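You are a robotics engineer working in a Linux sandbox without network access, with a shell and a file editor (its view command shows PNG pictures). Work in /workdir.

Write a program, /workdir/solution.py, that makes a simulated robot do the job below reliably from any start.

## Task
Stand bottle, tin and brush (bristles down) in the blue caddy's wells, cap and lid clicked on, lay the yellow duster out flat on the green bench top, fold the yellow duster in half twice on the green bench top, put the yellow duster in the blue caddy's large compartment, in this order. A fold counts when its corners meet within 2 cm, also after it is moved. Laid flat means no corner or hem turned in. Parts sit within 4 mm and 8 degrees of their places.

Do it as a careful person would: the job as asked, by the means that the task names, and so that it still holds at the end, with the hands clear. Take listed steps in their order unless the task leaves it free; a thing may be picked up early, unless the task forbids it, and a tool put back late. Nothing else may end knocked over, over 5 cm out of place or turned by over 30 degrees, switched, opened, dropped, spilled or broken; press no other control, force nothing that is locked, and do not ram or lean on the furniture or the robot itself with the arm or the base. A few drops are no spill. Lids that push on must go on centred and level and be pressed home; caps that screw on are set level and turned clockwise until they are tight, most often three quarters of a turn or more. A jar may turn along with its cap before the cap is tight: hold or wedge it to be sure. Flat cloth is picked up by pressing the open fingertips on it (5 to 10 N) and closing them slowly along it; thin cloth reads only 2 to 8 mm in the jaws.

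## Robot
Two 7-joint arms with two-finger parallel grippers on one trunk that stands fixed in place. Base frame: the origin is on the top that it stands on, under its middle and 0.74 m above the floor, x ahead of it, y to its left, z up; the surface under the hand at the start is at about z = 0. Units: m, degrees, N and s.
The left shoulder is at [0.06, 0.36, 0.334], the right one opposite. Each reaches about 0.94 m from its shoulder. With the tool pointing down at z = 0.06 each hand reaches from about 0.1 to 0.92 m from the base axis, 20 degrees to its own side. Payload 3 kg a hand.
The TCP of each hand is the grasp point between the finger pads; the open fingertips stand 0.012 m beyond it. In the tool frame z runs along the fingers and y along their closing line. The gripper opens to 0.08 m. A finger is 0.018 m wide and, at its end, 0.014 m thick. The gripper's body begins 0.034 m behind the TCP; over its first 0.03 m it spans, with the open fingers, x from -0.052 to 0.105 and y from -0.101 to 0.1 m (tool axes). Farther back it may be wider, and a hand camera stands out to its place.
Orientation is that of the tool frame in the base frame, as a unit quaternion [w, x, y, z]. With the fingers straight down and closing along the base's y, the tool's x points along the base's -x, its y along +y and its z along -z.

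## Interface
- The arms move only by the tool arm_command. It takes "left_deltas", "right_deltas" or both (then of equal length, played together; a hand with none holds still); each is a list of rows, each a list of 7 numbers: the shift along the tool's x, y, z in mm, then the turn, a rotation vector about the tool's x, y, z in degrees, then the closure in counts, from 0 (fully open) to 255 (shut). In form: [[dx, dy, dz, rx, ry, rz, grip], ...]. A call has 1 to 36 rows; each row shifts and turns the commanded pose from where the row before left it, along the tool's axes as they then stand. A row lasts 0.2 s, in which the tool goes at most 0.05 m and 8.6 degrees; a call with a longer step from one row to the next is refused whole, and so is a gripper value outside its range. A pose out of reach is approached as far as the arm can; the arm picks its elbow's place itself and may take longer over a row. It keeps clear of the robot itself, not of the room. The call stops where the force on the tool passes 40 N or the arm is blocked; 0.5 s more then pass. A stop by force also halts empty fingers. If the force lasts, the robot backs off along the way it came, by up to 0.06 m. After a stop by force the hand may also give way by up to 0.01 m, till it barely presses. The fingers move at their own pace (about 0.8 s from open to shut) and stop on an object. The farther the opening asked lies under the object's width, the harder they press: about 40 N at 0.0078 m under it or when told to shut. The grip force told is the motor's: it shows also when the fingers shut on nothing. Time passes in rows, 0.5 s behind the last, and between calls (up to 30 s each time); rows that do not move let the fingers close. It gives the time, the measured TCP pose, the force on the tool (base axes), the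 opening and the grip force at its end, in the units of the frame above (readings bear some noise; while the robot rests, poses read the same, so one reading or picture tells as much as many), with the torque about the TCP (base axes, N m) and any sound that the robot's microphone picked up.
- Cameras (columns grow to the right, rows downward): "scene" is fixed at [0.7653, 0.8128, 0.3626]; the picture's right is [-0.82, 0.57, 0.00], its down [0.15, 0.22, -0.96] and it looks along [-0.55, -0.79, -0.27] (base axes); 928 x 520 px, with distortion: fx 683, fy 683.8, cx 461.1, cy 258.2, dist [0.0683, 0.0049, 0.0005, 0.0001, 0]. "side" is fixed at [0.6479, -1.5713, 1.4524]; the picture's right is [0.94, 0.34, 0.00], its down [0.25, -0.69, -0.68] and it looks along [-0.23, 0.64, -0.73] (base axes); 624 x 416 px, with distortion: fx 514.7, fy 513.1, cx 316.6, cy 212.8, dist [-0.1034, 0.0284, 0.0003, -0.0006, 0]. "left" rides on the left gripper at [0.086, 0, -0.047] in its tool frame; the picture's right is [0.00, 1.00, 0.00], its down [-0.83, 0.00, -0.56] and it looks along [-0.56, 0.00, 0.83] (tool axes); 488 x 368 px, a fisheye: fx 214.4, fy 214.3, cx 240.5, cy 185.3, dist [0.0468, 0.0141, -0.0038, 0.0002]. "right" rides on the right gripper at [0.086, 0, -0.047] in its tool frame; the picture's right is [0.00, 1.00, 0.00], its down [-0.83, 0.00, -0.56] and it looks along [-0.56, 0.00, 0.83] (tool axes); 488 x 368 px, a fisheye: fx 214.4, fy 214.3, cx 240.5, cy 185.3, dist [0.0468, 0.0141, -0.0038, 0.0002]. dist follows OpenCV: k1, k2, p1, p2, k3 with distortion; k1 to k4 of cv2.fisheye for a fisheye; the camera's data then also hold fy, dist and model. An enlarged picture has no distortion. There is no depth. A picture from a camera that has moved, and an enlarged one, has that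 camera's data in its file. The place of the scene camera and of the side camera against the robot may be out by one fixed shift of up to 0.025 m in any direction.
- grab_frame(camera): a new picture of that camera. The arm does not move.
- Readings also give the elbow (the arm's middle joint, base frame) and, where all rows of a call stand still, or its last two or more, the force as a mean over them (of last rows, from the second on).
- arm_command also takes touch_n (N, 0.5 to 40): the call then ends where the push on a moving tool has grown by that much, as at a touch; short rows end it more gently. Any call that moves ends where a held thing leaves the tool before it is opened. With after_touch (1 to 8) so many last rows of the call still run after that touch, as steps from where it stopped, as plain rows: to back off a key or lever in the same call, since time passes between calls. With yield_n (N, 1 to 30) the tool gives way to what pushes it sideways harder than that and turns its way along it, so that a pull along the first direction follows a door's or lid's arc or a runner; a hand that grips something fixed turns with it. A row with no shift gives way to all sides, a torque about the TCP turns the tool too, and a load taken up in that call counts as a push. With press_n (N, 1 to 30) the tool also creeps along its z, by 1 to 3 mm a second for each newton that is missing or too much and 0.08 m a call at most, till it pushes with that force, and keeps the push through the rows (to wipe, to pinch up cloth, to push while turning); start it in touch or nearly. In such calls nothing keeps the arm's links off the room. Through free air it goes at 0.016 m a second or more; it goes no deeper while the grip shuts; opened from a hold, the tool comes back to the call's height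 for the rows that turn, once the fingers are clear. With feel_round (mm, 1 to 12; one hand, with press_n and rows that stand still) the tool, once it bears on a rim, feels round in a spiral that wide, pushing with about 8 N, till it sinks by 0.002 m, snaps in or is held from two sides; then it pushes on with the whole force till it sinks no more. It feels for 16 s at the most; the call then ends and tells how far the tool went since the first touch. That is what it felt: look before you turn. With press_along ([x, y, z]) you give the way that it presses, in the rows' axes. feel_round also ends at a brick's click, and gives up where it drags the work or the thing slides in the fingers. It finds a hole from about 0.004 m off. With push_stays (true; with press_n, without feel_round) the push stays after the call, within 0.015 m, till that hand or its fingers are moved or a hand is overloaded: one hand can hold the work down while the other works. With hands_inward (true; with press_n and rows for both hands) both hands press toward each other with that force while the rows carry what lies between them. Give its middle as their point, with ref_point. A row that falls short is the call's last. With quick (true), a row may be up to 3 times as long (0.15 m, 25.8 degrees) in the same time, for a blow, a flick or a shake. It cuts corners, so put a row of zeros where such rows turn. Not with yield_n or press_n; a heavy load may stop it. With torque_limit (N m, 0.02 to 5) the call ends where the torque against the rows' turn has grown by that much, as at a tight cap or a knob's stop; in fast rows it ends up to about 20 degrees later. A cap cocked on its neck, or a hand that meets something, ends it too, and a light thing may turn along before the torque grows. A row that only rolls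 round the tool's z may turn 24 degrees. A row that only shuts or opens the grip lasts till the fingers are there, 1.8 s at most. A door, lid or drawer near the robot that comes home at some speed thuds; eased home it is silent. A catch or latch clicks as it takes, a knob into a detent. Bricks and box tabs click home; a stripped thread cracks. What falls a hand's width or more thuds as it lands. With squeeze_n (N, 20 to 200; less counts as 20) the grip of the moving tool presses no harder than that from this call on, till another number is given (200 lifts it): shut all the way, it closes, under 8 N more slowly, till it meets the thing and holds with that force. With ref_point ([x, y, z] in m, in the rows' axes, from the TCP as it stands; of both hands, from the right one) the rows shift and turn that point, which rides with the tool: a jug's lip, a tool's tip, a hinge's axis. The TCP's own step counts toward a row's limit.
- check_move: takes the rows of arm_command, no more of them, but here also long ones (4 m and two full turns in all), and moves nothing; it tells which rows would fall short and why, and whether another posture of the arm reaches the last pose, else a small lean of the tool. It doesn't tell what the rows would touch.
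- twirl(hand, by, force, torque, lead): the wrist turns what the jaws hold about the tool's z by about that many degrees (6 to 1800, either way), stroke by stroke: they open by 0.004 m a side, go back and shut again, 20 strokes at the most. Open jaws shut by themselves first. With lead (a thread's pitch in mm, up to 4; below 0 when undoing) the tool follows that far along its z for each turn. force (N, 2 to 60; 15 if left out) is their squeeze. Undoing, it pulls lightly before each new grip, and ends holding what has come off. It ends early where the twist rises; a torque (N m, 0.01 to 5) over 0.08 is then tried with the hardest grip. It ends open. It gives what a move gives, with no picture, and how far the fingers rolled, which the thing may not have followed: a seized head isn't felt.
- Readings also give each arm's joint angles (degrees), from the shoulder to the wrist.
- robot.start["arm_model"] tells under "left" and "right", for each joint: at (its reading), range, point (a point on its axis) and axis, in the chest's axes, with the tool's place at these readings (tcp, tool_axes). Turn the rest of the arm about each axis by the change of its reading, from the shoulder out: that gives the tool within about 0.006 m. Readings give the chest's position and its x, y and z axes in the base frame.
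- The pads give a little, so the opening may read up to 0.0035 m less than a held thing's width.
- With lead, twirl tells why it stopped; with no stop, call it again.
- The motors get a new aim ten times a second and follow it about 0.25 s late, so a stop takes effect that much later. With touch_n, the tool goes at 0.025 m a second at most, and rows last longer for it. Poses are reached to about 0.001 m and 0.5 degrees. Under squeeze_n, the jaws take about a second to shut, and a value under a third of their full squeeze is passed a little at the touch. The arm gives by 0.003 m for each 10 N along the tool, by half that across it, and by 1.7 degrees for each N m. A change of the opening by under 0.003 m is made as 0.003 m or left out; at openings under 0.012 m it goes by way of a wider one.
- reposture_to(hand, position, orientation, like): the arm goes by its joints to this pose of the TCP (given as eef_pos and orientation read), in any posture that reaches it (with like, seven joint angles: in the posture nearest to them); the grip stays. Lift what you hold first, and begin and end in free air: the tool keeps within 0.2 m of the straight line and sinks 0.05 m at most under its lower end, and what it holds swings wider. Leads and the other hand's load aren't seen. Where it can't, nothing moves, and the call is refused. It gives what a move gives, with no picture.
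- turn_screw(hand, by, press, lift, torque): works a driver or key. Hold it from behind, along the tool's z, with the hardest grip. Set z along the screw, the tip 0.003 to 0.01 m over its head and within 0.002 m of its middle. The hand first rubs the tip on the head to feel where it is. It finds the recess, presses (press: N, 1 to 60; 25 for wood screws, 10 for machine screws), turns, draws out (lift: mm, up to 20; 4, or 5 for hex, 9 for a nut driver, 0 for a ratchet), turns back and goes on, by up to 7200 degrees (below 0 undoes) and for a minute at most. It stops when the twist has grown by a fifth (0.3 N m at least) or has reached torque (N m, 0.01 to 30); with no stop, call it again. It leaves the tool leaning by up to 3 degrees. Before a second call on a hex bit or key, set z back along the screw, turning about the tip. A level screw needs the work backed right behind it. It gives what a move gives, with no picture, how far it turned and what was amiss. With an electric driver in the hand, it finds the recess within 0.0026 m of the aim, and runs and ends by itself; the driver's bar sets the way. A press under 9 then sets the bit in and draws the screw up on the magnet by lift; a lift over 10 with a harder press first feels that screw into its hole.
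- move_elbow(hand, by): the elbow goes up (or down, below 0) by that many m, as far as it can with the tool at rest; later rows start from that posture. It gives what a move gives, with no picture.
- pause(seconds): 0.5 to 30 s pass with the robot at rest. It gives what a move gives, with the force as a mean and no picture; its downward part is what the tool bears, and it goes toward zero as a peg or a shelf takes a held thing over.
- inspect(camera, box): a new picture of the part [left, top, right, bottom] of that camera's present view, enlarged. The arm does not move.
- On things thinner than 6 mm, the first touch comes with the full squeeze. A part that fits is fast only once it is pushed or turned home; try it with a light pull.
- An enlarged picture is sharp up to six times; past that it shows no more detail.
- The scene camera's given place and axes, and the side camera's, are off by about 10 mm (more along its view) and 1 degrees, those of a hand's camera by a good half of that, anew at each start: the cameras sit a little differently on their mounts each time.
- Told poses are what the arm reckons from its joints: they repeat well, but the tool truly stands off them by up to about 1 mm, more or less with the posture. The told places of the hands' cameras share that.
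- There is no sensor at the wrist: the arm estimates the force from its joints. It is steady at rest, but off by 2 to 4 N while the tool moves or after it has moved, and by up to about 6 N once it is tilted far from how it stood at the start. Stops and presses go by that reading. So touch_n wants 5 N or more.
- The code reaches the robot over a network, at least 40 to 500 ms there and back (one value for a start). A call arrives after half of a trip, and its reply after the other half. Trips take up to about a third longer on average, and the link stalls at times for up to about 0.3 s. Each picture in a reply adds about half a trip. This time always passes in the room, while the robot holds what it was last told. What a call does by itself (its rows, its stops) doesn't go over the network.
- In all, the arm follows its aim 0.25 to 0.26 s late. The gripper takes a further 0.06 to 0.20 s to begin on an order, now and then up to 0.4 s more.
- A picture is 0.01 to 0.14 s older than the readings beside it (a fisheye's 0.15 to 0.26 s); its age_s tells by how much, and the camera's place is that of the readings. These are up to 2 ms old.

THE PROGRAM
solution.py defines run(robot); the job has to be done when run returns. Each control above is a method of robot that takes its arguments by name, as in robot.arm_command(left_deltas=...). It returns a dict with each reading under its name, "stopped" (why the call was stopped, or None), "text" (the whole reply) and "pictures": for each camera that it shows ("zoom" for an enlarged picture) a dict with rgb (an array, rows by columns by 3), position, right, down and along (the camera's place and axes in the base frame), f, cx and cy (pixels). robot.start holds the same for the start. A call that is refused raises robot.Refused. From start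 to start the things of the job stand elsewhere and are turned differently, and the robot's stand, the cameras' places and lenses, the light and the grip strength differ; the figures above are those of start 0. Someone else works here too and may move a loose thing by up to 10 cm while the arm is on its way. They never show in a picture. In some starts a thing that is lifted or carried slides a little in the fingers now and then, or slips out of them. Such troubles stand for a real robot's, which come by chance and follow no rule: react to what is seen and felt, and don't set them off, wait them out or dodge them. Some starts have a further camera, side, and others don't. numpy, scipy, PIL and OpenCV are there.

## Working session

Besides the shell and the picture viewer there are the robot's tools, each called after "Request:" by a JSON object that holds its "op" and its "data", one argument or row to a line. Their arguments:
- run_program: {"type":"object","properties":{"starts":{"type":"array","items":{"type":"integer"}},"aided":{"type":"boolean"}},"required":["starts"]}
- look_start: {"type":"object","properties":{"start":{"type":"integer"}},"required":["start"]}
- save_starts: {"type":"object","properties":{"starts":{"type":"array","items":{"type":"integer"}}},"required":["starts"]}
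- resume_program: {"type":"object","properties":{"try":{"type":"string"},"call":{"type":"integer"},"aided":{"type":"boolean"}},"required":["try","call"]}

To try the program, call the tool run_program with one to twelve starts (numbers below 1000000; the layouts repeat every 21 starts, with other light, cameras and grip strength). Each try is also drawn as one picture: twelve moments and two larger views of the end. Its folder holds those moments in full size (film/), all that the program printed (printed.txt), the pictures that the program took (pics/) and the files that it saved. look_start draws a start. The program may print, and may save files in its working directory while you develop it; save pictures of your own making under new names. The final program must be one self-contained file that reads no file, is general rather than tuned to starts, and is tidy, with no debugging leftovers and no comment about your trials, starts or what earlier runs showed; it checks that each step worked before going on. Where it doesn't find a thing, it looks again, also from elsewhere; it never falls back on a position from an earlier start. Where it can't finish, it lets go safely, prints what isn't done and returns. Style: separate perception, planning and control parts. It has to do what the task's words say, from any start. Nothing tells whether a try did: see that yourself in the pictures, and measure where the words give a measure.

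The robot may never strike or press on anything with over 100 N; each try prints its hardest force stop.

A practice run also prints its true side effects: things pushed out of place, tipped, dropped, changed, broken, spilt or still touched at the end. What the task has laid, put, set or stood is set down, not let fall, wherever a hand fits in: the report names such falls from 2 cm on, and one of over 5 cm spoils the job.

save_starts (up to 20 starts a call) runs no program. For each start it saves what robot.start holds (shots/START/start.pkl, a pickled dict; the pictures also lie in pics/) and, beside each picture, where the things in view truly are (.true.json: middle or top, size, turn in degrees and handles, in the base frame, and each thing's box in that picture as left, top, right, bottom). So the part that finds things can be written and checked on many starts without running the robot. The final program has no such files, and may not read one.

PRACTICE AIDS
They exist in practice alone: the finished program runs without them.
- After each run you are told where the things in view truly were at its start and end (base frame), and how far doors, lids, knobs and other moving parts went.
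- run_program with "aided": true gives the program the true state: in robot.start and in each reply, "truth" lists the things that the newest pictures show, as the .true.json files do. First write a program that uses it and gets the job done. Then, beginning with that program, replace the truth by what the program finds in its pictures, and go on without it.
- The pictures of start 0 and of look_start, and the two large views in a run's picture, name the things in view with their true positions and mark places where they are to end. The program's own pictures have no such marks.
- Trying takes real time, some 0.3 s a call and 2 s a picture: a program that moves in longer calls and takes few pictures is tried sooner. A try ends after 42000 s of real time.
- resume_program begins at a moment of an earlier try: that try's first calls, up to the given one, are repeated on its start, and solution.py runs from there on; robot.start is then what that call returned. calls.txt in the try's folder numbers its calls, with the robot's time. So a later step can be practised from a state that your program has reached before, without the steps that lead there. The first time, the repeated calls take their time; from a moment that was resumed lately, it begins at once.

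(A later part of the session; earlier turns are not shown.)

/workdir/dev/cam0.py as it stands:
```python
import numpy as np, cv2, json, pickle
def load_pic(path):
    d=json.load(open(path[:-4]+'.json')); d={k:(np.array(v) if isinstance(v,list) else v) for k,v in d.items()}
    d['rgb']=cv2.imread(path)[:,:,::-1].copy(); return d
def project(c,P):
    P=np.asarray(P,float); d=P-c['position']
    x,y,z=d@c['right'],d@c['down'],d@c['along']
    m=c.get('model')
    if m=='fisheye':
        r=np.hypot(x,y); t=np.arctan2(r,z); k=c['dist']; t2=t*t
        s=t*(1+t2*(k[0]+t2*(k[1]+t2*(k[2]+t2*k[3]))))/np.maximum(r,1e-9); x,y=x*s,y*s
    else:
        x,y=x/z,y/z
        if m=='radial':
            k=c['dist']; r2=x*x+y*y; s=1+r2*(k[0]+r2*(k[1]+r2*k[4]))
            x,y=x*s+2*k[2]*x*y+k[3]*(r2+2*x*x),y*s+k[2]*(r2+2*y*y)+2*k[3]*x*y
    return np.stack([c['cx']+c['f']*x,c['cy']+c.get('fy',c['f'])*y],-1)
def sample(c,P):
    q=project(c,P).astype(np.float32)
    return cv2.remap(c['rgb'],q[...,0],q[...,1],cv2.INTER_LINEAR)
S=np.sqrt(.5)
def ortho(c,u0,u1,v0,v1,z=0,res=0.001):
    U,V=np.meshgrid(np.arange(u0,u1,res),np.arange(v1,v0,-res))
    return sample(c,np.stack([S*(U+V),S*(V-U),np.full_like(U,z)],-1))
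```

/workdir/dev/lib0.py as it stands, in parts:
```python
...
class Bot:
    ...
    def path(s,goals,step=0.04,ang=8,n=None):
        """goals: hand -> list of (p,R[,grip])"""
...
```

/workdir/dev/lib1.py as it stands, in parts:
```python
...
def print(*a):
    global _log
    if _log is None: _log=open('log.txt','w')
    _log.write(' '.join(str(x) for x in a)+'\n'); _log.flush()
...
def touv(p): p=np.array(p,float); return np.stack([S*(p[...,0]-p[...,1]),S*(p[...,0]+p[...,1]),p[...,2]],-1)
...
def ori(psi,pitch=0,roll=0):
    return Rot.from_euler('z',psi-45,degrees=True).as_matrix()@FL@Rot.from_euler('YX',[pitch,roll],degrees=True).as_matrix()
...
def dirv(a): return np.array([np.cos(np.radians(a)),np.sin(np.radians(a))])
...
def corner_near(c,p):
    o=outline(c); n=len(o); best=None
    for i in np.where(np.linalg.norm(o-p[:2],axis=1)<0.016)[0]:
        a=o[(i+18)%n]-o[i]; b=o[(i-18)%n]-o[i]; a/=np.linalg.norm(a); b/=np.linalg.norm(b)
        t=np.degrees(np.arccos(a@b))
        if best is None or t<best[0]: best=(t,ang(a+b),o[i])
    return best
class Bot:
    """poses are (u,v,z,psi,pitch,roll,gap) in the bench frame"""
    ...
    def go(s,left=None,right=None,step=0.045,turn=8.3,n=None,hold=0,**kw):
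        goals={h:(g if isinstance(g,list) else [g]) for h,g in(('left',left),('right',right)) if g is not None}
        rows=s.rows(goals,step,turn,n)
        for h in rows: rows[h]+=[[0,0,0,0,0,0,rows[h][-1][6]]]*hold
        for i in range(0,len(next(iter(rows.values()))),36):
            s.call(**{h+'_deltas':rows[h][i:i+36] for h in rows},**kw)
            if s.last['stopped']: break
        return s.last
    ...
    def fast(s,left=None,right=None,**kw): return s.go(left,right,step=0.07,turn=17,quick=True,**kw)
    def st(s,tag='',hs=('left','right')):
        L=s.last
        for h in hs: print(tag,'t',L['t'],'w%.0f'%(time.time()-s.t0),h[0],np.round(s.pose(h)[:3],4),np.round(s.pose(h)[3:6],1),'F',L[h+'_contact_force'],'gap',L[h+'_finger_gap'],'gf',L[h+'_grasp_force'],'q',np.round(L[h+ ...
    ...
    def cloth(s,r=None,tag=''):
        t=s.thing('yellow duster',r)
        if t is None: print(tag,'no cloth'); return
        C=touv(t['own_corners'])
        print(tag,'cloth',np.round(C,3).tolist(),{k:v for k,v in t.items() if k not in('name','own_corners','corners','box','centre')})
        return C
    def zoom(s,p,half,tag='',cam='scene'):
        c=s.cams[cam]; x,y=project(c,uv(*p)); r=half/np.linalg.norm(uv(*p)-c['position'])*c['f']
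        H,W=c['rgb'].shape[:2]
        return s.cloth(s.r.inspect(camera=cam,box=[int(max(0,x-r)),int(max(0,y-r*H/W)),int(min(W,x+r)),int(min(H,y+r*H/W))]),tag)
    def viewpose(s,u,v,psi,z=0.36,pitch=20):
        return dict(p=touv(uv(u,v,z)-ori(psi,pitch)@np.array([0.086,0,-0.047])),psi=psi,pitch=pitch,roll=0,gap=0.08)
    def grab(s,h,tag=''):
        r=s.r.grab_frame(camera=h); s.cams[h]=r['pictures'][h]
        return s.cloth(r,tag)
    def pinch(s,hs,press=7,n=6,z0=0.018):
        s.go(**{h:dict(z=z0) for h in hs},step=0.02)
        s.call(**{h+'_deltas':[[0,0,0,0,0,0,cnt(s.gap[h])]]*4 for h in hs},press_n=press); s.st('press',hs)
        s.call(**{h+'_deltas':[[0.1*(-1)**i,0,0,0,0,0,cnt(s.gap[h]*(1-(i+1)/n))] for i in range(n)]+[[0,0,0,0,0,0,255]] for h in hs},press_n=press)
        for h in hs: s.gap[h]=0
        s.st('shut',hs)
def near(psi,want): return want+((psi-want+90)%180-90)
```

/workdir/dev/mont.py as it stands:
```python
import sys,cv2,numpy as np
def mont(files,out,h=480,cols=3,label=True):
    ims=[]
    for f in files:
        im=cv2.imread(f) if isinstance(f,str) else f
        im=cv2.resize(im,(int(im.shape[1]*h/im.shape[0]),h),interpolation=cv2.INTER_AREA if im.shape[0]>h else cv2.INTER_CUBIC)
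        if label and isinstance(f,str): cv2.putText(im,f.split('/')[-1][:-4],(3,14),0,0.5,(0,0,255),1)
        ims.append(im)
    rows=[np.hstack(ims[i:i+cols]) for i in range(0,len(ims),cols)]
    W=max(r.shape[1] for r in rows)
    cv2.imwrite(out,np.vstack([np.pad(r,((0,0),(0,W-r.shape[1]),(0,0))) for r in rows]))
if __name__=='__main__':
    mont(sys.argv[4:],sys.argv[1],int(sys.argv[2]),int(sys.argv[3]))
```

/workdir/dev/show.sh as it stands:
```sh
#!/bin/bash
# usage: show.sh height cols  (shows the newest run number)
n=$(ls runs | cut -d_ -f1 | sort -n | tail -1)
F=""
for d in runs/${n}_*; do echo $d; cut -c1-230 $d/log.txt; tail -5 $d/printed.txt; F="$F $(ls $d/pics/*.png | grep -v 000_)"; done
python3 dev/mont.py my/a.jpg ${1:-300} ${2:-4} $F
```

Request:
{"op": "run_program", "data": {
  "starts": [1,7],
  "aided": true
}}

```text
start 1: the program ran to its end; ended at 17 s after 9 calls; force stops 0; side effects: care cloth is still touched; picture: runs/009_start1/film.png
truly, at the start (base frame, m): spray bottle middle [0.016, 0.139, 0.051], turned 134.0 degrees; polish tin middle [0.102, 0.173, 0.025], turned 134.0 degrees; grille brush middle [0.207, 0.274, 0.025], turned 134.0 degrees; teal cap middle [0.073, 0.095, 0.02], turned 134.0 degrees; red lid middle [0.16, 0.228, 0.014], turned 134.0 degrees; yellow duster middle [0.354, -0.015, 0.019], its own corners [[0.332, -0.123, 0.001], [0.287, -0.022, 0.001], [0.302, -0.011, 0.013], [0.46, -0.025, 0.001]], 25% lying open; green bench top top [0.247, -0.177, 0.0], turned 135.0 degrees; blue caddy's large compartment top [0.636, -0.24, 0.004], turned 135.0 degrees; blue caddy middle [0.608, -0.269, 0.013], turned 135.0 degrees
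truly, at the end (base frame, m): spray bottle middle [0.016, 0.139, 0.051], turned 134.0 degrees; polish tin middle [0.102, 0.173, 0.025], turned 134.0 degrees; grille brush middle [0.207, 0.274, 0.025], turned 134.0 degrees; teal cap middle [0.073, 0.095, 0.02], turned 134.0 degrees; red lid middle [0.16, 0.228, 0.014], turned 134.0 degrees; yellow duster middle [0.357, 0.012, 0.012], its own corners [[0.376, -0.095, 0.014], [0.449, -0.09, 0.001], [0.417, 0.039, 0.003], [0.256, 0.1, 0.026]], 47% lying open; green bench top top [0.247, -0.177, 0.0], turned 135.0 degrees; blue caddy's large compartment top [0.636, -0.24, 0.004], turned 135.0 degrees; care kit board middle [0.124, 0.194, 0.004], turned 134.0 degrees; blue caddy middle [0.608, -0.269, 0.013], turned 135.0 degrees; red scrap tray middle [0.25, -0.083, -0.348], turned 135.0 degrees; panel kit board middle [0.405, -0.238, -0.186], turned 135.0 degrees

start 7: the program ran to its end; ended at 21 s after 9 calls; force stops 0; side effects: care cloth is still touched; picture: runs/009_start7/film.png
truly, at the start (base frame, m): spray bottle middle [0.016, 0.148, 0.051], turned 136.0 degrees; polish tin middle [0.1, 0.184, 0.025], turned 136.0 degrees; grille brush middle [0.203, 0.288, 0.025], turned 136.0 degrees; teal cap middle [0.074, 0.106, 0.02], turned 136.0 degrees; red lid middle [0.156, 0.241, 0.014], turned 136.0 degrees; yellow duster middle [0.354, -0.015, 0.019], its own corners [[0.332, -0.123, 0.001], [0.287, -0.022, 0.001], [0.302, -0.011, 0.013], [0.46, -0.025, 0.001]], 25% lying open; green bench top top [0.247, -0.177, 0.0], turned 135.0 degrees; blue caddy's large compartment top [0.636, -0.24, 0.004], turned 135.0 degrees; blue caddy middle [0.608, -0.269, 0.013], turned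 135.0 degrees
truly, at the end (base frame, m): spray bottle middle [0.016, 0.148, 0.051], turned 136.0 degrees; polish tin middle [0.1, 0.184, 0.025], turned 136.0 degrees; grille brush middle [0.203, 0.288, 0.025], turned 136.0 degrees; teal cap middle [0.074, 0.106, 0.02], turned 136.0 degrees; red lid middle [0.156, 0.241, 0.014], turned 136.0 degrees; yellow duster middle [0.39, -0.018, 0.013], its own corners [[0.4, -0.117, 0.011], [0.479, -0.076, 0.002], [0.374, -0.014, 0.001], [0.257, 0.1, 0.027]], 55% lying open; green bench top top [0.247, -0.177, 0.0], turned 135.0 degrees; blue caddy's large compartment top [0.636, -0.24, 0.004], turned 135.0 degrees; care kit board middle [0.121, 0.206, 0.004], turned 136.0 degrees; blue caddy middle [0.608, -0.269, 0.013], turned 135.0 degrees; red scrap tray middle [0.25, -0.083, -0.348], turned 135.0 degrees
```

```bash
cd /workdir; dev/show.sh 260 3
```

```text
runs/009_start1
 cloth [[0.322, 0.148, 0.001], [0.218, 0.187, 0.001], [0.221, 0.206, 0.013], [0.343, 0.308, 0.001]] {'top_z': 0.068, 'lies_open': 0.25}
press t 6.0 w44 l [0.3246 0.3021 0.0143] [-70.9  -0.2  -0. ] F [1.6, -0.4, 4.9] gap 0.06 gf 0.1 q [ 31  34  11 127 -18  21 -59]
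shut t 9.2 w82 l [0.3248 0.3023 0.0143] [-71.1  -0.1   0.1] F [-0.2, 1.5, 6.9] gap 0.0034 gf 20.0 q [ 31  34  12 127 -18  21 -59]
laid cloth [[0.333, 0.199, 0.014], [0.381, 0.254, 0.001], [0.267, 0.322, 0.003], [0.11, 0.252, 0.026]] {'top_z': 0.038, 'lies_open': 0.47}
 t 16.8 w161 l [0.1097 0.2496 0.0396] [-89.7  -0.   -0.1] F [-0.6, -0.9, 0.6] gap 0.0031 gf 20.2 q [ 37  12   8 165 -32   3 -58]
 t 16.8 w161 r [0.2944 0.2392 0.2864] [180.1  20.   -0.1] F [1.7, -0.8, 1.1] gap 0.0799 gf 0.1 q [ 34 -12  18 140 -20  56 -73]
[(2, None)]
runs/009_start7
 cloth [[0.322, 0.148, 0.001], [0.218, 0.187, 0.001], [0.221, 0.206, 0.013], [0.343, 0.308, 0.001]] {'top_z': 0.068, 'lies_open': 0.25}
press t 7.7 w57 l [0.3275 0.3018 0.0145] [-71.2   0.1  -0.1] F [-0.9, -0.3, 7.2] gap 0.0452 gf 0.3 q [ 33  34  10 126 -15  21 -61]
shut t 11.9 w100 l [0.3283 0.3013 0.0145] [-71.   -0.1  -0.2] F [0.4, -1.2, 7.5] gap 0.0016 gf 39.2 q [ 33  34  10 126 -15  21 -61]
laid cloth [[0.366, 0.2, 0.011], [0.392, 0.285, 0.002], [0.274, 0.255, 0.001], [0.111, 0.252, 0.027]] {'top_z': 0.043, 'lies_open': 0.55}
 t 20.4 w177 l [0.1102 0.2517 0.0401] [-90.2  -0.1   0. ] F [1.5, -2.5, 0.0] gap 0.0016 gf 38.3 q [ 38  12   7 166 -29   3 -61]
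 t 20.4 w177 r [0.2964 0.2406 0.2853] [179.9  20.   -0.2] F [0.2, -0.2, 1.5] gap 0.08 gf 0.0 q [ 26 -12  25 139 -18  56 -74]
[(2, None)]
```

View /workdir/my/a.jpg

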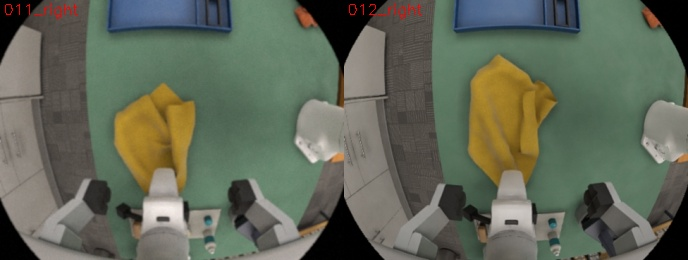

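```bash
cd /workdir; cat > dev/oview.py <<'EOF'
import sys,re,ast; sys.path.insert(0,'dev')
from cam0 import *
def oview(path,C=None,box=(0.05,0.52,0.0,0.45),res=0.0008):
    c=load_pic(path); im=ortho(c,*box,0.001,res)[:,:,::-1].copy()
    if C is not None:
        for i,p in enumerate(C):
            P=np.array([S*(p[0]+p[1]),S*(p[1]-p[0]),p[2]]); P=c['position']+(P-c['position'])*(c['position'][2]-0.001)/(c['position'][2]-P[2])
            u,v=S*(P[0]-P[1]),S*(P[0]+P[1]); q=(int((u-box[0])/res),int((box[3]-v)/res))
            cv2.circle(im,q,3,(0,0,255),-1); cv2.putText(im,f'{i}:{p[2]*1000:.0f}',(q[0]+4,q[1]-4),0,0.5,(255,0,0),1)
    return im
EOF
python3 - <<'EOF'
import sys; sys.path.insert(0,'dev')
from oview import *
a=oview('runs/009_start1/pics/011_right.png',[[0.333, 0.199, 0.014], [0.381, 0.254, 0.001], [0.267, 0.322, 0.003], [0.11, 0.252, 0.026]],(0.1,0.48,0.1,0.42))
b=oview('runs/009_start7/pics/012_right.png',[[0.366, 0.2, 0.011], [0.392, 0.285, 0.002], [0.274, 0.255, 0.001], [0.111, 0.252, 0.027]],(0.1,0.48,0.1,0.42))
cv2.imwrite('my/a.jpg',np.hstack([a,b]))
EOF
```

```text
(no output)
```

View /workdir/my/a.jpg

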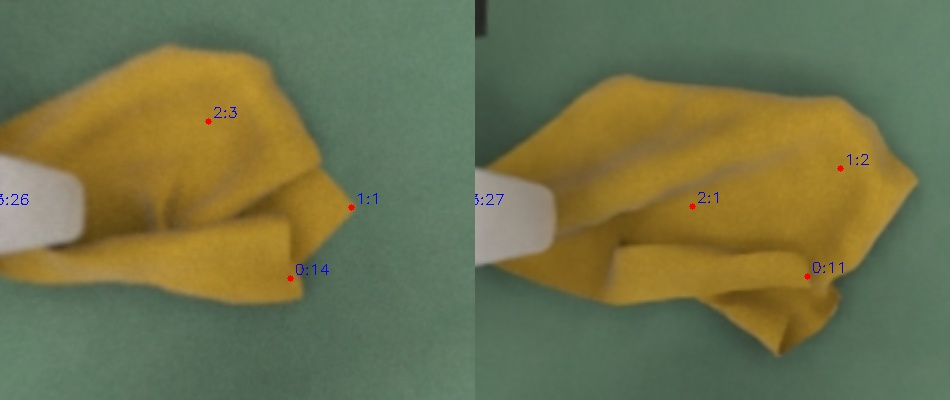

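```bash
cd /workdir; python3 - <<'EOF'
import sys; sys.path.insert(0,'dev')
from oview import *
box=(0.12,0.40,0.10,0.38)
a=oview('runs/005_start0/pics/004_zoom.png',[[0.322, 0.148, 0.001], [0.218, 0.187, 0.001], [0.221, 0.206, 0.013], [0.343, 0.308, 0.001]],box,0.0004)
for u in np.arange(0.12,0.40,0.02):
    x=int((u-box[0])/0.0004); cv2.line(a,(x,0),(x,8),(0,0,0)); cv2.putText(a,'%.2f'%u,(x+2,18),0,0.35,(0,0,0))
for v in np.arange(0.10,0.38,0.02):
    y=int((box[3]-v)/0.0004); cv2.line(a,(0,y),(8,y),(0,0,0)); cv2.putText(a,'%.2f'%v,(10,y+4),0,0.35,(0,0,0))
cv2.imwrite('my/a.jpg',a)
EOF
```

```text
(no output)
```

View /workdir/my/a.jpg

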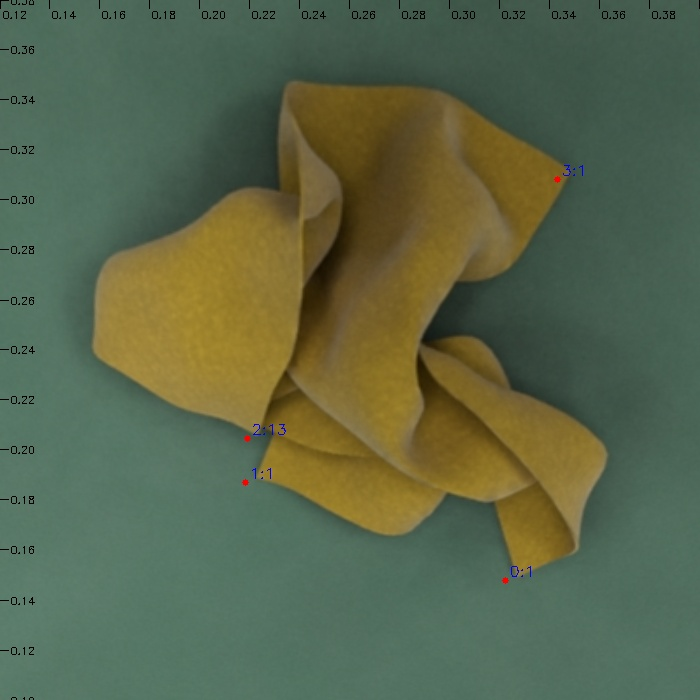

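```bash
cd /workdir; cat dev/lib1.py > solution.py; cat >> solution.py <<'EOF'

def run(robot):
    b=Bot(robot)
    C=b.cloth(); A=C[3]
    b.fast(left=dict(p=[0.2,0.35,0.2],psi=-75,gap=0.05),right=dict(p=[0.5,0.1,0.3],psi=135))
    b.go(left=[dict(p=[*(A[:2]+dirv(195)*0.018),0.1]),dict(z=0.05)])
    b.pinch(['left'])
    b.go(left=[dict(dz=0.03),dict(p=[0.27,0.36,0.13],psi=-60)],right=[{},b.viewpose(0.36,0.12,135,z=0.26,pitch=5)],hold=2)
    C=b.grab('right','held'); b.st()
    B=C[0]; t,bis,p=corner_near(b.cams['right'],B); print(t,bis,p)
    if b.k==1:
        b.go(right=[dict(p=[*(B[:2]+dirv(bis-15)*0.024),0.1],psi=near(bis+45,120),pitch=0,gap=0.07),dict(z=0.05)])
    else:
        psi=near(bis+90,135); sg=np.sign(dirv(psi+90)@dirv(bis))
        b.go(right=[dict(p=[*(B[:2]+dirv(bis)*0.018),0.1],psi=psi,pitch=0,roll=5*sg,gap=0.05),dict(z=0.05)])
    b.pinch(['right'],z0=0.02)
    b.go(right=dict(dz=0.03))
    b.grab('right','lift'); b.st('lift')
    if b.last['right_finger_gap']<0.0008: return
    b.go(left=dict(p=[0.18,0.14,0.33],psi=0),right=dict(p=[0.38,0.14,0.33],psi=180,roll=0))
    b.st('up'); b.zoom([0.28,0.14,0.2],0.35,'up')
    b.go(left=dict(du=-0.015),right=dict(du=0.015),step=0.005)
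    b.st('wide'); b.zoom([0.28,0.14,0.2],0.35,'wide')
EOF
python3 - <<'EOF'
import sys; sys.path.insert(0,'dev')
from lib1 import *
import builtins
R=ori(0,0,5); builtins.print(touv(R[:,1]), touv(ori(0,20,0)[:,2]), touv(ori(0)[:,0]))
EOF
```

```text
[ 0.      0.9962 -0.0872] [-0.342   0.     -0.9397] [-1.  0.  0.]
```

```bash
cd /workdir; sed -i 's/roll=5\*sg/roll=-5*sg/' solution.py
```

```text
(no output)
```

Request:
{"op": "run_program", "data": {
  "starts": [1,7],
  "aided": true
}}

```text
start 1: the program ran to its end; ended at 30 s after 17 calls; force stops 0; side effects: care cloth is still touched; picture: runs/010_start1/film.png
truly, at the start (base frame, m): spray bottle middle [0.016, 0.139, 0.051], turned 134.0 degrees; polish tin middle [0.102, 0.173, 0.025], turned 134.0 degrees; grille brush middle [0.207, 0.274, 0.025], turned 134.0 degrees; teal cap middle [0.073, 0.095, 0.02], turned 134.0 degrees; red lid middle [0.16, 0.228, 0.014], turned 134.0 degrees; yellow duster middle [0.354, -0.015, 0.019], its own corners [[0.332, -0.123, 0.001], [0.287, -0.022, 0.001], [0.302, -0.011, 0.013], [0.46, -0.025, 0.001]], 25% lying open; green bench top top [0.247, -0.177, 0.0], turned 135.0 degrees; blue caddy's large compartment top [0.636, -0.24, 0.004], turned 135.0 degrees; blue caddy middle [0.608, -0.269, 0.013], turned 135.0 degrees
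truly, at the end (base frame, m): spray bottle middle [0.016, 0.139, 0.051], turned 134.0 degrees; polish tin middle [0.102, 0.173, 0.025], turned 134.0 degrees; grille brush middle [0.207, 0.274, 0.025], turned 134.0 degrees; teal cap middle [0.073, 0.095, 0.02], turned 134.0 degrees; red lid middle [0.16, 0.228, 0.014], turned 134.0 degrees; yellow duster middle [0.282, -0.093, 0.208], its own corners [[0.394, -0.195, 0.318], [0.365, -0.206, 0.086], [0.159, -0.014, 0.067], [0.203, -0.005, 0.33]], 12% lying open; green bench top top [0.247, -0.177, 0.0], turned 135.0 degrees; blue caddy's large compartment top [0.636, -0.24, 0.004], turned 135.0 degrees; care kit board middle [0.124, 0.194, 0.004], turned 134.0 degrees; blue caddy middle [0.608, -0.269, 0.013], turned 135.0 degrees

start 7: the program crashed; ended at 14 s after 7 calls; force stops 0; side effects: care cloth is still touched; picture: runs/010_start7/film.png
truly, at the start (base frame, m): spray bottle middle [0.016, 0.148, 0.051], turned 136.0 degrees; polish tin middle [0.1, 0.184, 0.025], turned 136.0 degrees; grille brush middle [0.203, 0.288, 0.025], turned 136.0 degrees; teal cap middle [0.074, 0.106, 0.02], turned 136.0 degrees; red lid middle [0.156, 0.241, 0.014], turned 136.0 degrees; yellow duster middle [0.354, -0.015, 0.019], its own corners [[0.332, -0.123, 0.001], [0.287, -0.022, 0.001], [0.302, -0.011, 0.013], [0.46, -0.025, 0.001]], 25% lying open; green bench top top [0.247, -0.177, 0.0], turned 135.0 degrees; blue caddy's large compartment top [0.636, -0.24, 0.004], turned 135.0 degrees; blue caddy middle [0.608, -0.269, 0.013], turned 135.0 degrees
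truly, at the end (base frame, m): spray bottle middle [0.016, 0.148, 0.051], turned 136.0 degrees; polish tin middle [0.1, 0.184, 0.025], turned 136.0 degrees; grille brush middle [0.203, 0.288, 0.025], turned 136.0 degrees; teal cap middle [0.074, 0.106, 0.02], turned 136.0 degrees; red lid middle [0.156, 0.241, 0.014], turned 136.0 degrees; yellow duster middle [0.374, 0.009, 0.024], its own corners [[0.353, -0.076, 0.043], [0.29, -0.019, 0.001], [0.327, 0.017, 0.034], [0.446, 0.065, 0.116]], 36% lying open; green bench top top [0.247, -0.177, 0.0], turned 135.0 degrees; blue caddy's large compartment top [0.636, -0.24, 0.004], turned 135.0 degrees; care kit board middle [0.121, 0.206, 0.004], turned 136.0 degrees; blue caddy middle [0.608, -0.269, 0.013], turned 135.0 degrees
Traceback (most recent call last):
  File "solution.py", line 134, in run
    B=C[0]; t,bis,p=corner_near(b.cams['right'],B); print(t,bis,p)
            ^^^^^^^
TypeError: cannot unpack non-iterable NoneType object
```

```bash
cd /workdir; dev/show.sh 260 4
```

```text
runs/010_start1
 cloth [[0.322, 0.148, 0.001], [0.218, 0.187, 0.001], [0.221, 0.206, 0.013], [0.343, 0.308, 0.001]] {'top_z': 0.068, 'lies_open': 0.25}
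press t 6.2 w56 l [0.3266 0.3041 0.0147] [-75.   -0.2   0.1] F [1.0, 0.1, 3.9] gap 0.0502 gf 0.0 q [ 31  34  11 126 -17  21 -64]
shut t 9.2 w101 l [0.3267 0.3041 0.0147] [-74.9   0.2   0.1] F [0.1, 1.4, 5.2] gap 0.0024 gf 31.6 q [ 32  34  11 126 -17  21 -63]
held cloth [[0.354, 0.168, 0.03], [0.22, 0.189, 0.001], [0.23, 0.265, 0.04], [0.261, 0.375, 0.127]] {'top_z': 0.13, 'lies_open': 0.37}
 t 11.8 w138 l [0.2692 0.3614 0.1269] [-60.   -0.2  -0. ] F [0.2, 0.1, 0.5] gap 0.0024 gf 31.9 q [ 22  11  15 140  -6  29 -64]
 t 11.8 w138 r [0.3021 0.1776 0.2059] [135.2   4.8   0.1] F [1.8, 0.4, -0.8] gap 0.0799 gf 0.1 q [ 32 -14  14 154   0  43 -45]
107.10272896905235 116.9863133074482 [0.358 0.171]
press t 16.8 w184 r [0.3497 0.1914 0.0138] [161.7   0.1   0.5] F [-0.5, -2.1, 8.6] gap 0.0689 gf 0.0 q [ 33  23   2 152 -11   6 -71]
shut t 24.7 w251 r [0.3493 0.1916 0.0143] [161.8   0.    0.2] F [0.5, 0.3, 7.2] gap 0.0048 gf 4.5 q [ 32  22   3 151 -11   6 -71]
lift cloth [[0.37, 0.183, 0.029], [0.214, 0.192, 0.001], [0.232, 0.267, 0.034], [0.261, 0.375, 0.127]] {'top_z': 0.131, 'lies_open': 0.37}
lift t 26.0 w265 l [0.2694 0.3605 0.1274] [-60.   -0.2  -0. ] F [0.7, -0.4, 1.1] gap 0.0024 gf 32.1 q [ 22  11  15 140  -5  29 -64]
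lift t 26.0 w265 r [0.3499 0.1904 0.0422] [161.8  -0.    0.3] F [2.3, 0.5, -0.2] gap 0.0024 gf 32.2 q [ 30  17   6 153 -10  10 -72]
up t 28.2 w291 l [0.179  0.1406 0.3301] [-0.  -0.1 -0.1] F [2.1, 0.6, -0.9] gap 0.0024 gf 32.5 q [ 33 -26  31 141  15  62  10]
up t 28.2 w291 r [0.3796 0.1415 0.3304] [180.    0.2  -0.4] F [1.6, -0.1, -1.0] gap 0.0024 gf 32.1 q [  26  -33    6  150    3   63 -106]
up cloth [[0.402, 0.14, 0.318], [0.395, 0.107, 0.088], [0.144, 0.059, 0.079], [0.161, 0.141, 0.33]] {'top_z': 0.333, 'lies_open': 0.15}
wide t 29.5 w305 l [0.1647 0.1399 0.3298] [-0.3 -0.1 -0. ] F [2.7, -1.1, -0.2] gap 0.0024 gf 31.6 q [ 34 -28  31 144  16  62   9]
wide t 29.5 w305 r [0.394  0.1423 0.3304] [179.9  -0.1  -0.4] F [-1.5, 3.0, -1.6] gap 0.0024 gf 32.1 q [  25  -32    4  150    3   62 -107]
wide cloth [[0.416, 0.141, 0.318], [0.406, 0.122, 0.086], [0.118, 0.127, 0.065], [0.147, 0.14, 0.33]] {'top_z': 0.333, 'lies_open': 0.1}
runs/010_start7
 cloth [[0.322, 0.148, 0.001], [0.218, 0.187, 0.001], [0.221, 0.206, 0.013], [0.343, 0.308, 0.001]] {'top_z': 0.068, 'lies_open': 0.25}
press t 7.9 w71 l [0.3258 0.3021 0.0141] [-75.1   0.   -0. ] F [-0.9, -1.5, 3.3] gap 0.05 gf 0.1 q [ 33  34   9 127 -15  21 -65]
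shut t 11.1 w114 l [0.3262 0.3029 0.0144] [-74.9  -0.2  -0.3] F [-0.4, -2.0, 7.2] gap 0.002 gf 36.3 q [ 33  34  10 127 -15  20 -65]
held cloth [[0.303, 0.196, 0.043], [0.218, 0.192, 0.001], [0.219, 0.243, 0.034], [0.269, 0.361, 0.116]] {'top_z': 0.124, 'lies_open': 0.36}
 t 14.3 w152 l [0.2694 0.3594 0.1277] [-60.3   0.1  -0.1] F [0.0, -4.0, -0.9] gap 0.002 gf 35.8 q [ 25  11  12 140  -5  29 -64]
 t 14.3 w152 r [0.3024 0.178  0.2057] [134.9   5.1  -0.2] F [0.3, -3.2, -0.2] gap 0.08 gf 0.0 q [ 25 -14  21 154   2  44 -47]
  File "solution.py", line 134, in run
    B=C[0]; t,bis,p=corner_near(b.cams['right'],B); print(t,bis,p)
            ^^^^^^^
TypeError: cannot unpack non-iterable NoneType object
```

View /workdir/my/a.jpg

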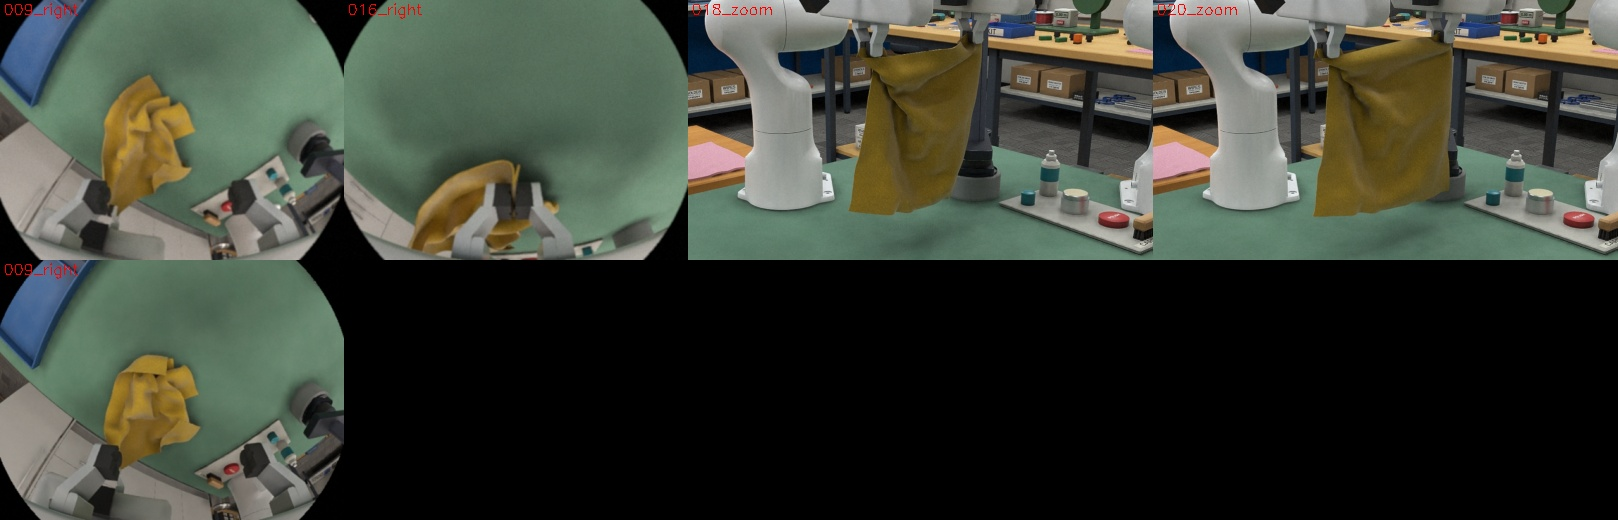

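```bash
cd /workdir
cat dev/lib1.py > solution.py; cat >> solution.py <<'EOF'

def run(robot):
    b=Bot(robot)
    P=[(0.11,0.30),(0.17,0.24),(0.30,0.10),(0.365,0.03),(0.38,0.016)]
    b.go(left=[dict(v=v,z=z) for v,z in P],right=[dict(v=v,z=z) for v,z in P],step=0.03)
    b.st('laid'); b.zoom([0.28,0.25,0.02],0.25,'laid')
    b.go(left=[dict(gap=0.04),{},{},dict(dz=0.06)],right=[dict(gap=0.04),{},{},dict(dz=0.06)])
    b.go(left=dict(p=[0.1,0.38,0.2]),right=b.viewpose(0.28,0.25,180),hold=2)
    b.grab('right','flat'); b.zoom([0.28,0.25,0.02],0.25,'flat'); b.st()
EOF
```

```text
(no output)
```

Request:
{"op": "resume_program", "data": {
  "try": "010_start1",
  "call": 16,
  "aided": true
}}

```text
start 1: the program ran to its end; ended at 43 s after 6 calls; force stops 0; side effects: none; picture: runs/011_start1/film.png
truly, at the start (base frame, m): spray bottle middle [0.016, 0.139, 0.051], turned 134.0 degrees; polish tin middle [0.102, 0.173, 0.025], turned 134.0 degrees; grille brush middle [0.207, 0.274, 0.025], turned 134.0 degrees; teal cap middle [0.073, 0.095, 0.02], turned 134.0 degrees; red lid middle [0.16, 0.228, 0.014], turned 134.0 degrees; yellow duster middle [0.354, -0.015, 0.019], its own corners [[0.332, -0.123, 0.001], [0.287, -0.022, 0.001], [0.302, -0.011, 0.013], [0.46, -0.025, 0.001]], 25% lying open; green bench top top [0.247, -0.177, 0.0], turned 135.0 degrees; blue caddy's large compartment top [0.636, -0.24, 0.004], turned 135.0 degrees; blue caddy middle [0.608, -0.269, 0.013], turned 135.0 degrees
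truly, at the end (base frame, m): spray bottle middle [0.016, 0.139, 0.051], turned 134.0 degrees; polish tin middle [0.102, 0.173, 0.025], turned 134.0 degrees; grille brush middle [0.207, 0.274, 0.025], turned 134.0 degrees; teal cap middle [0.073, 0.095, 0.02], turned 134.0 degrees; red lid middle [0.16, 0.228, 0.014], turned 134.0 degrees; yellow duster middle [0.382, 0.002, 0.003], its own corners [[0.563, -0.024, 0.009], [0.388, -0.19, 0.001], [0.173, 0.011, 0.001], [0.4, 0.183, 0.008]], 87% lying open; green bench top top [0.247, -0.177, 0.0], turned 135.0 degrees; blue caddy's large compartment top [0.636, -0.24, 0.004], turned 135.0 degrees; care kit board middle [0.124, 0.194, 0.004], turned 134.0 degrees
```

```bash
cd /workdir; dev/show.sh 340 3; cat runs/011*/calls.txt | tail -8
```

```text
runs/011_start1
laid t 33.6 w49 l [0.1643 0.3803 0.017 ] [-0.2 -0.3  0. ] F [2.2, -1.4, 1.3] gap 0.0024 gf 32.2 q [ 21  21   6 154 -25   5   6]
laid t 33.6 w49 r [0.3945 0.3802 0.0157] [180.    0.   -0.4] F [-1.4, 1.2, 3.2] gap 0.0024 gf 32.2 q [ 30  40   6 113  -8  28 -94]
laid cloth [[0.417, 0.379, 0.003], [0.409, 0.14, 0.001], [0.114, 0.128, 0.001], [0.146, 0.381, 0.017]] {'top_z': 0.02, 'lies_open': 0.85}
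flat cloth [[0.415, 0.381, 0.009], [0.409, 0.14, 0.001], [0.115, 0.13, 0.001], [0.153, 0.412, 0.008]] {'top_z': 0.022, 'lies_open': 0.87}
flat cloth [[0.415, 0.381, 0.009], [0.409, 0.14, 0.001], [0.115, 0.13, 0.001], [0.153, 0.412, 0.008]] {'top_z': 0.022, 'lies_open': 0.87}
 t 42.4 w120 l [0.1003 0.3795 0.2   ] [-0.2 -0.1 -0. ] F [0.2, 0.8, -0.7] gap 0.0403 gf 0.1 q [ 13 -29  21 168  15  40 -26]
 t 42.4 w120 r [0.215  0.2504 0.2864] [179.9  19.8   0. ] F [1.9, -1.0, -0.3] gap 0.0799 gf 0.1 q [ 47  -7  14 134 -20  61 -63]
15 28.3 s inspect
16 29.5 s arm_command
17 33.6 s arm_command
18 33.6 s inspect
19 40.1 s arm_command
20 42.4 s arm_command
21 42.5 s grab_frame
22 42.6 s inspect
```

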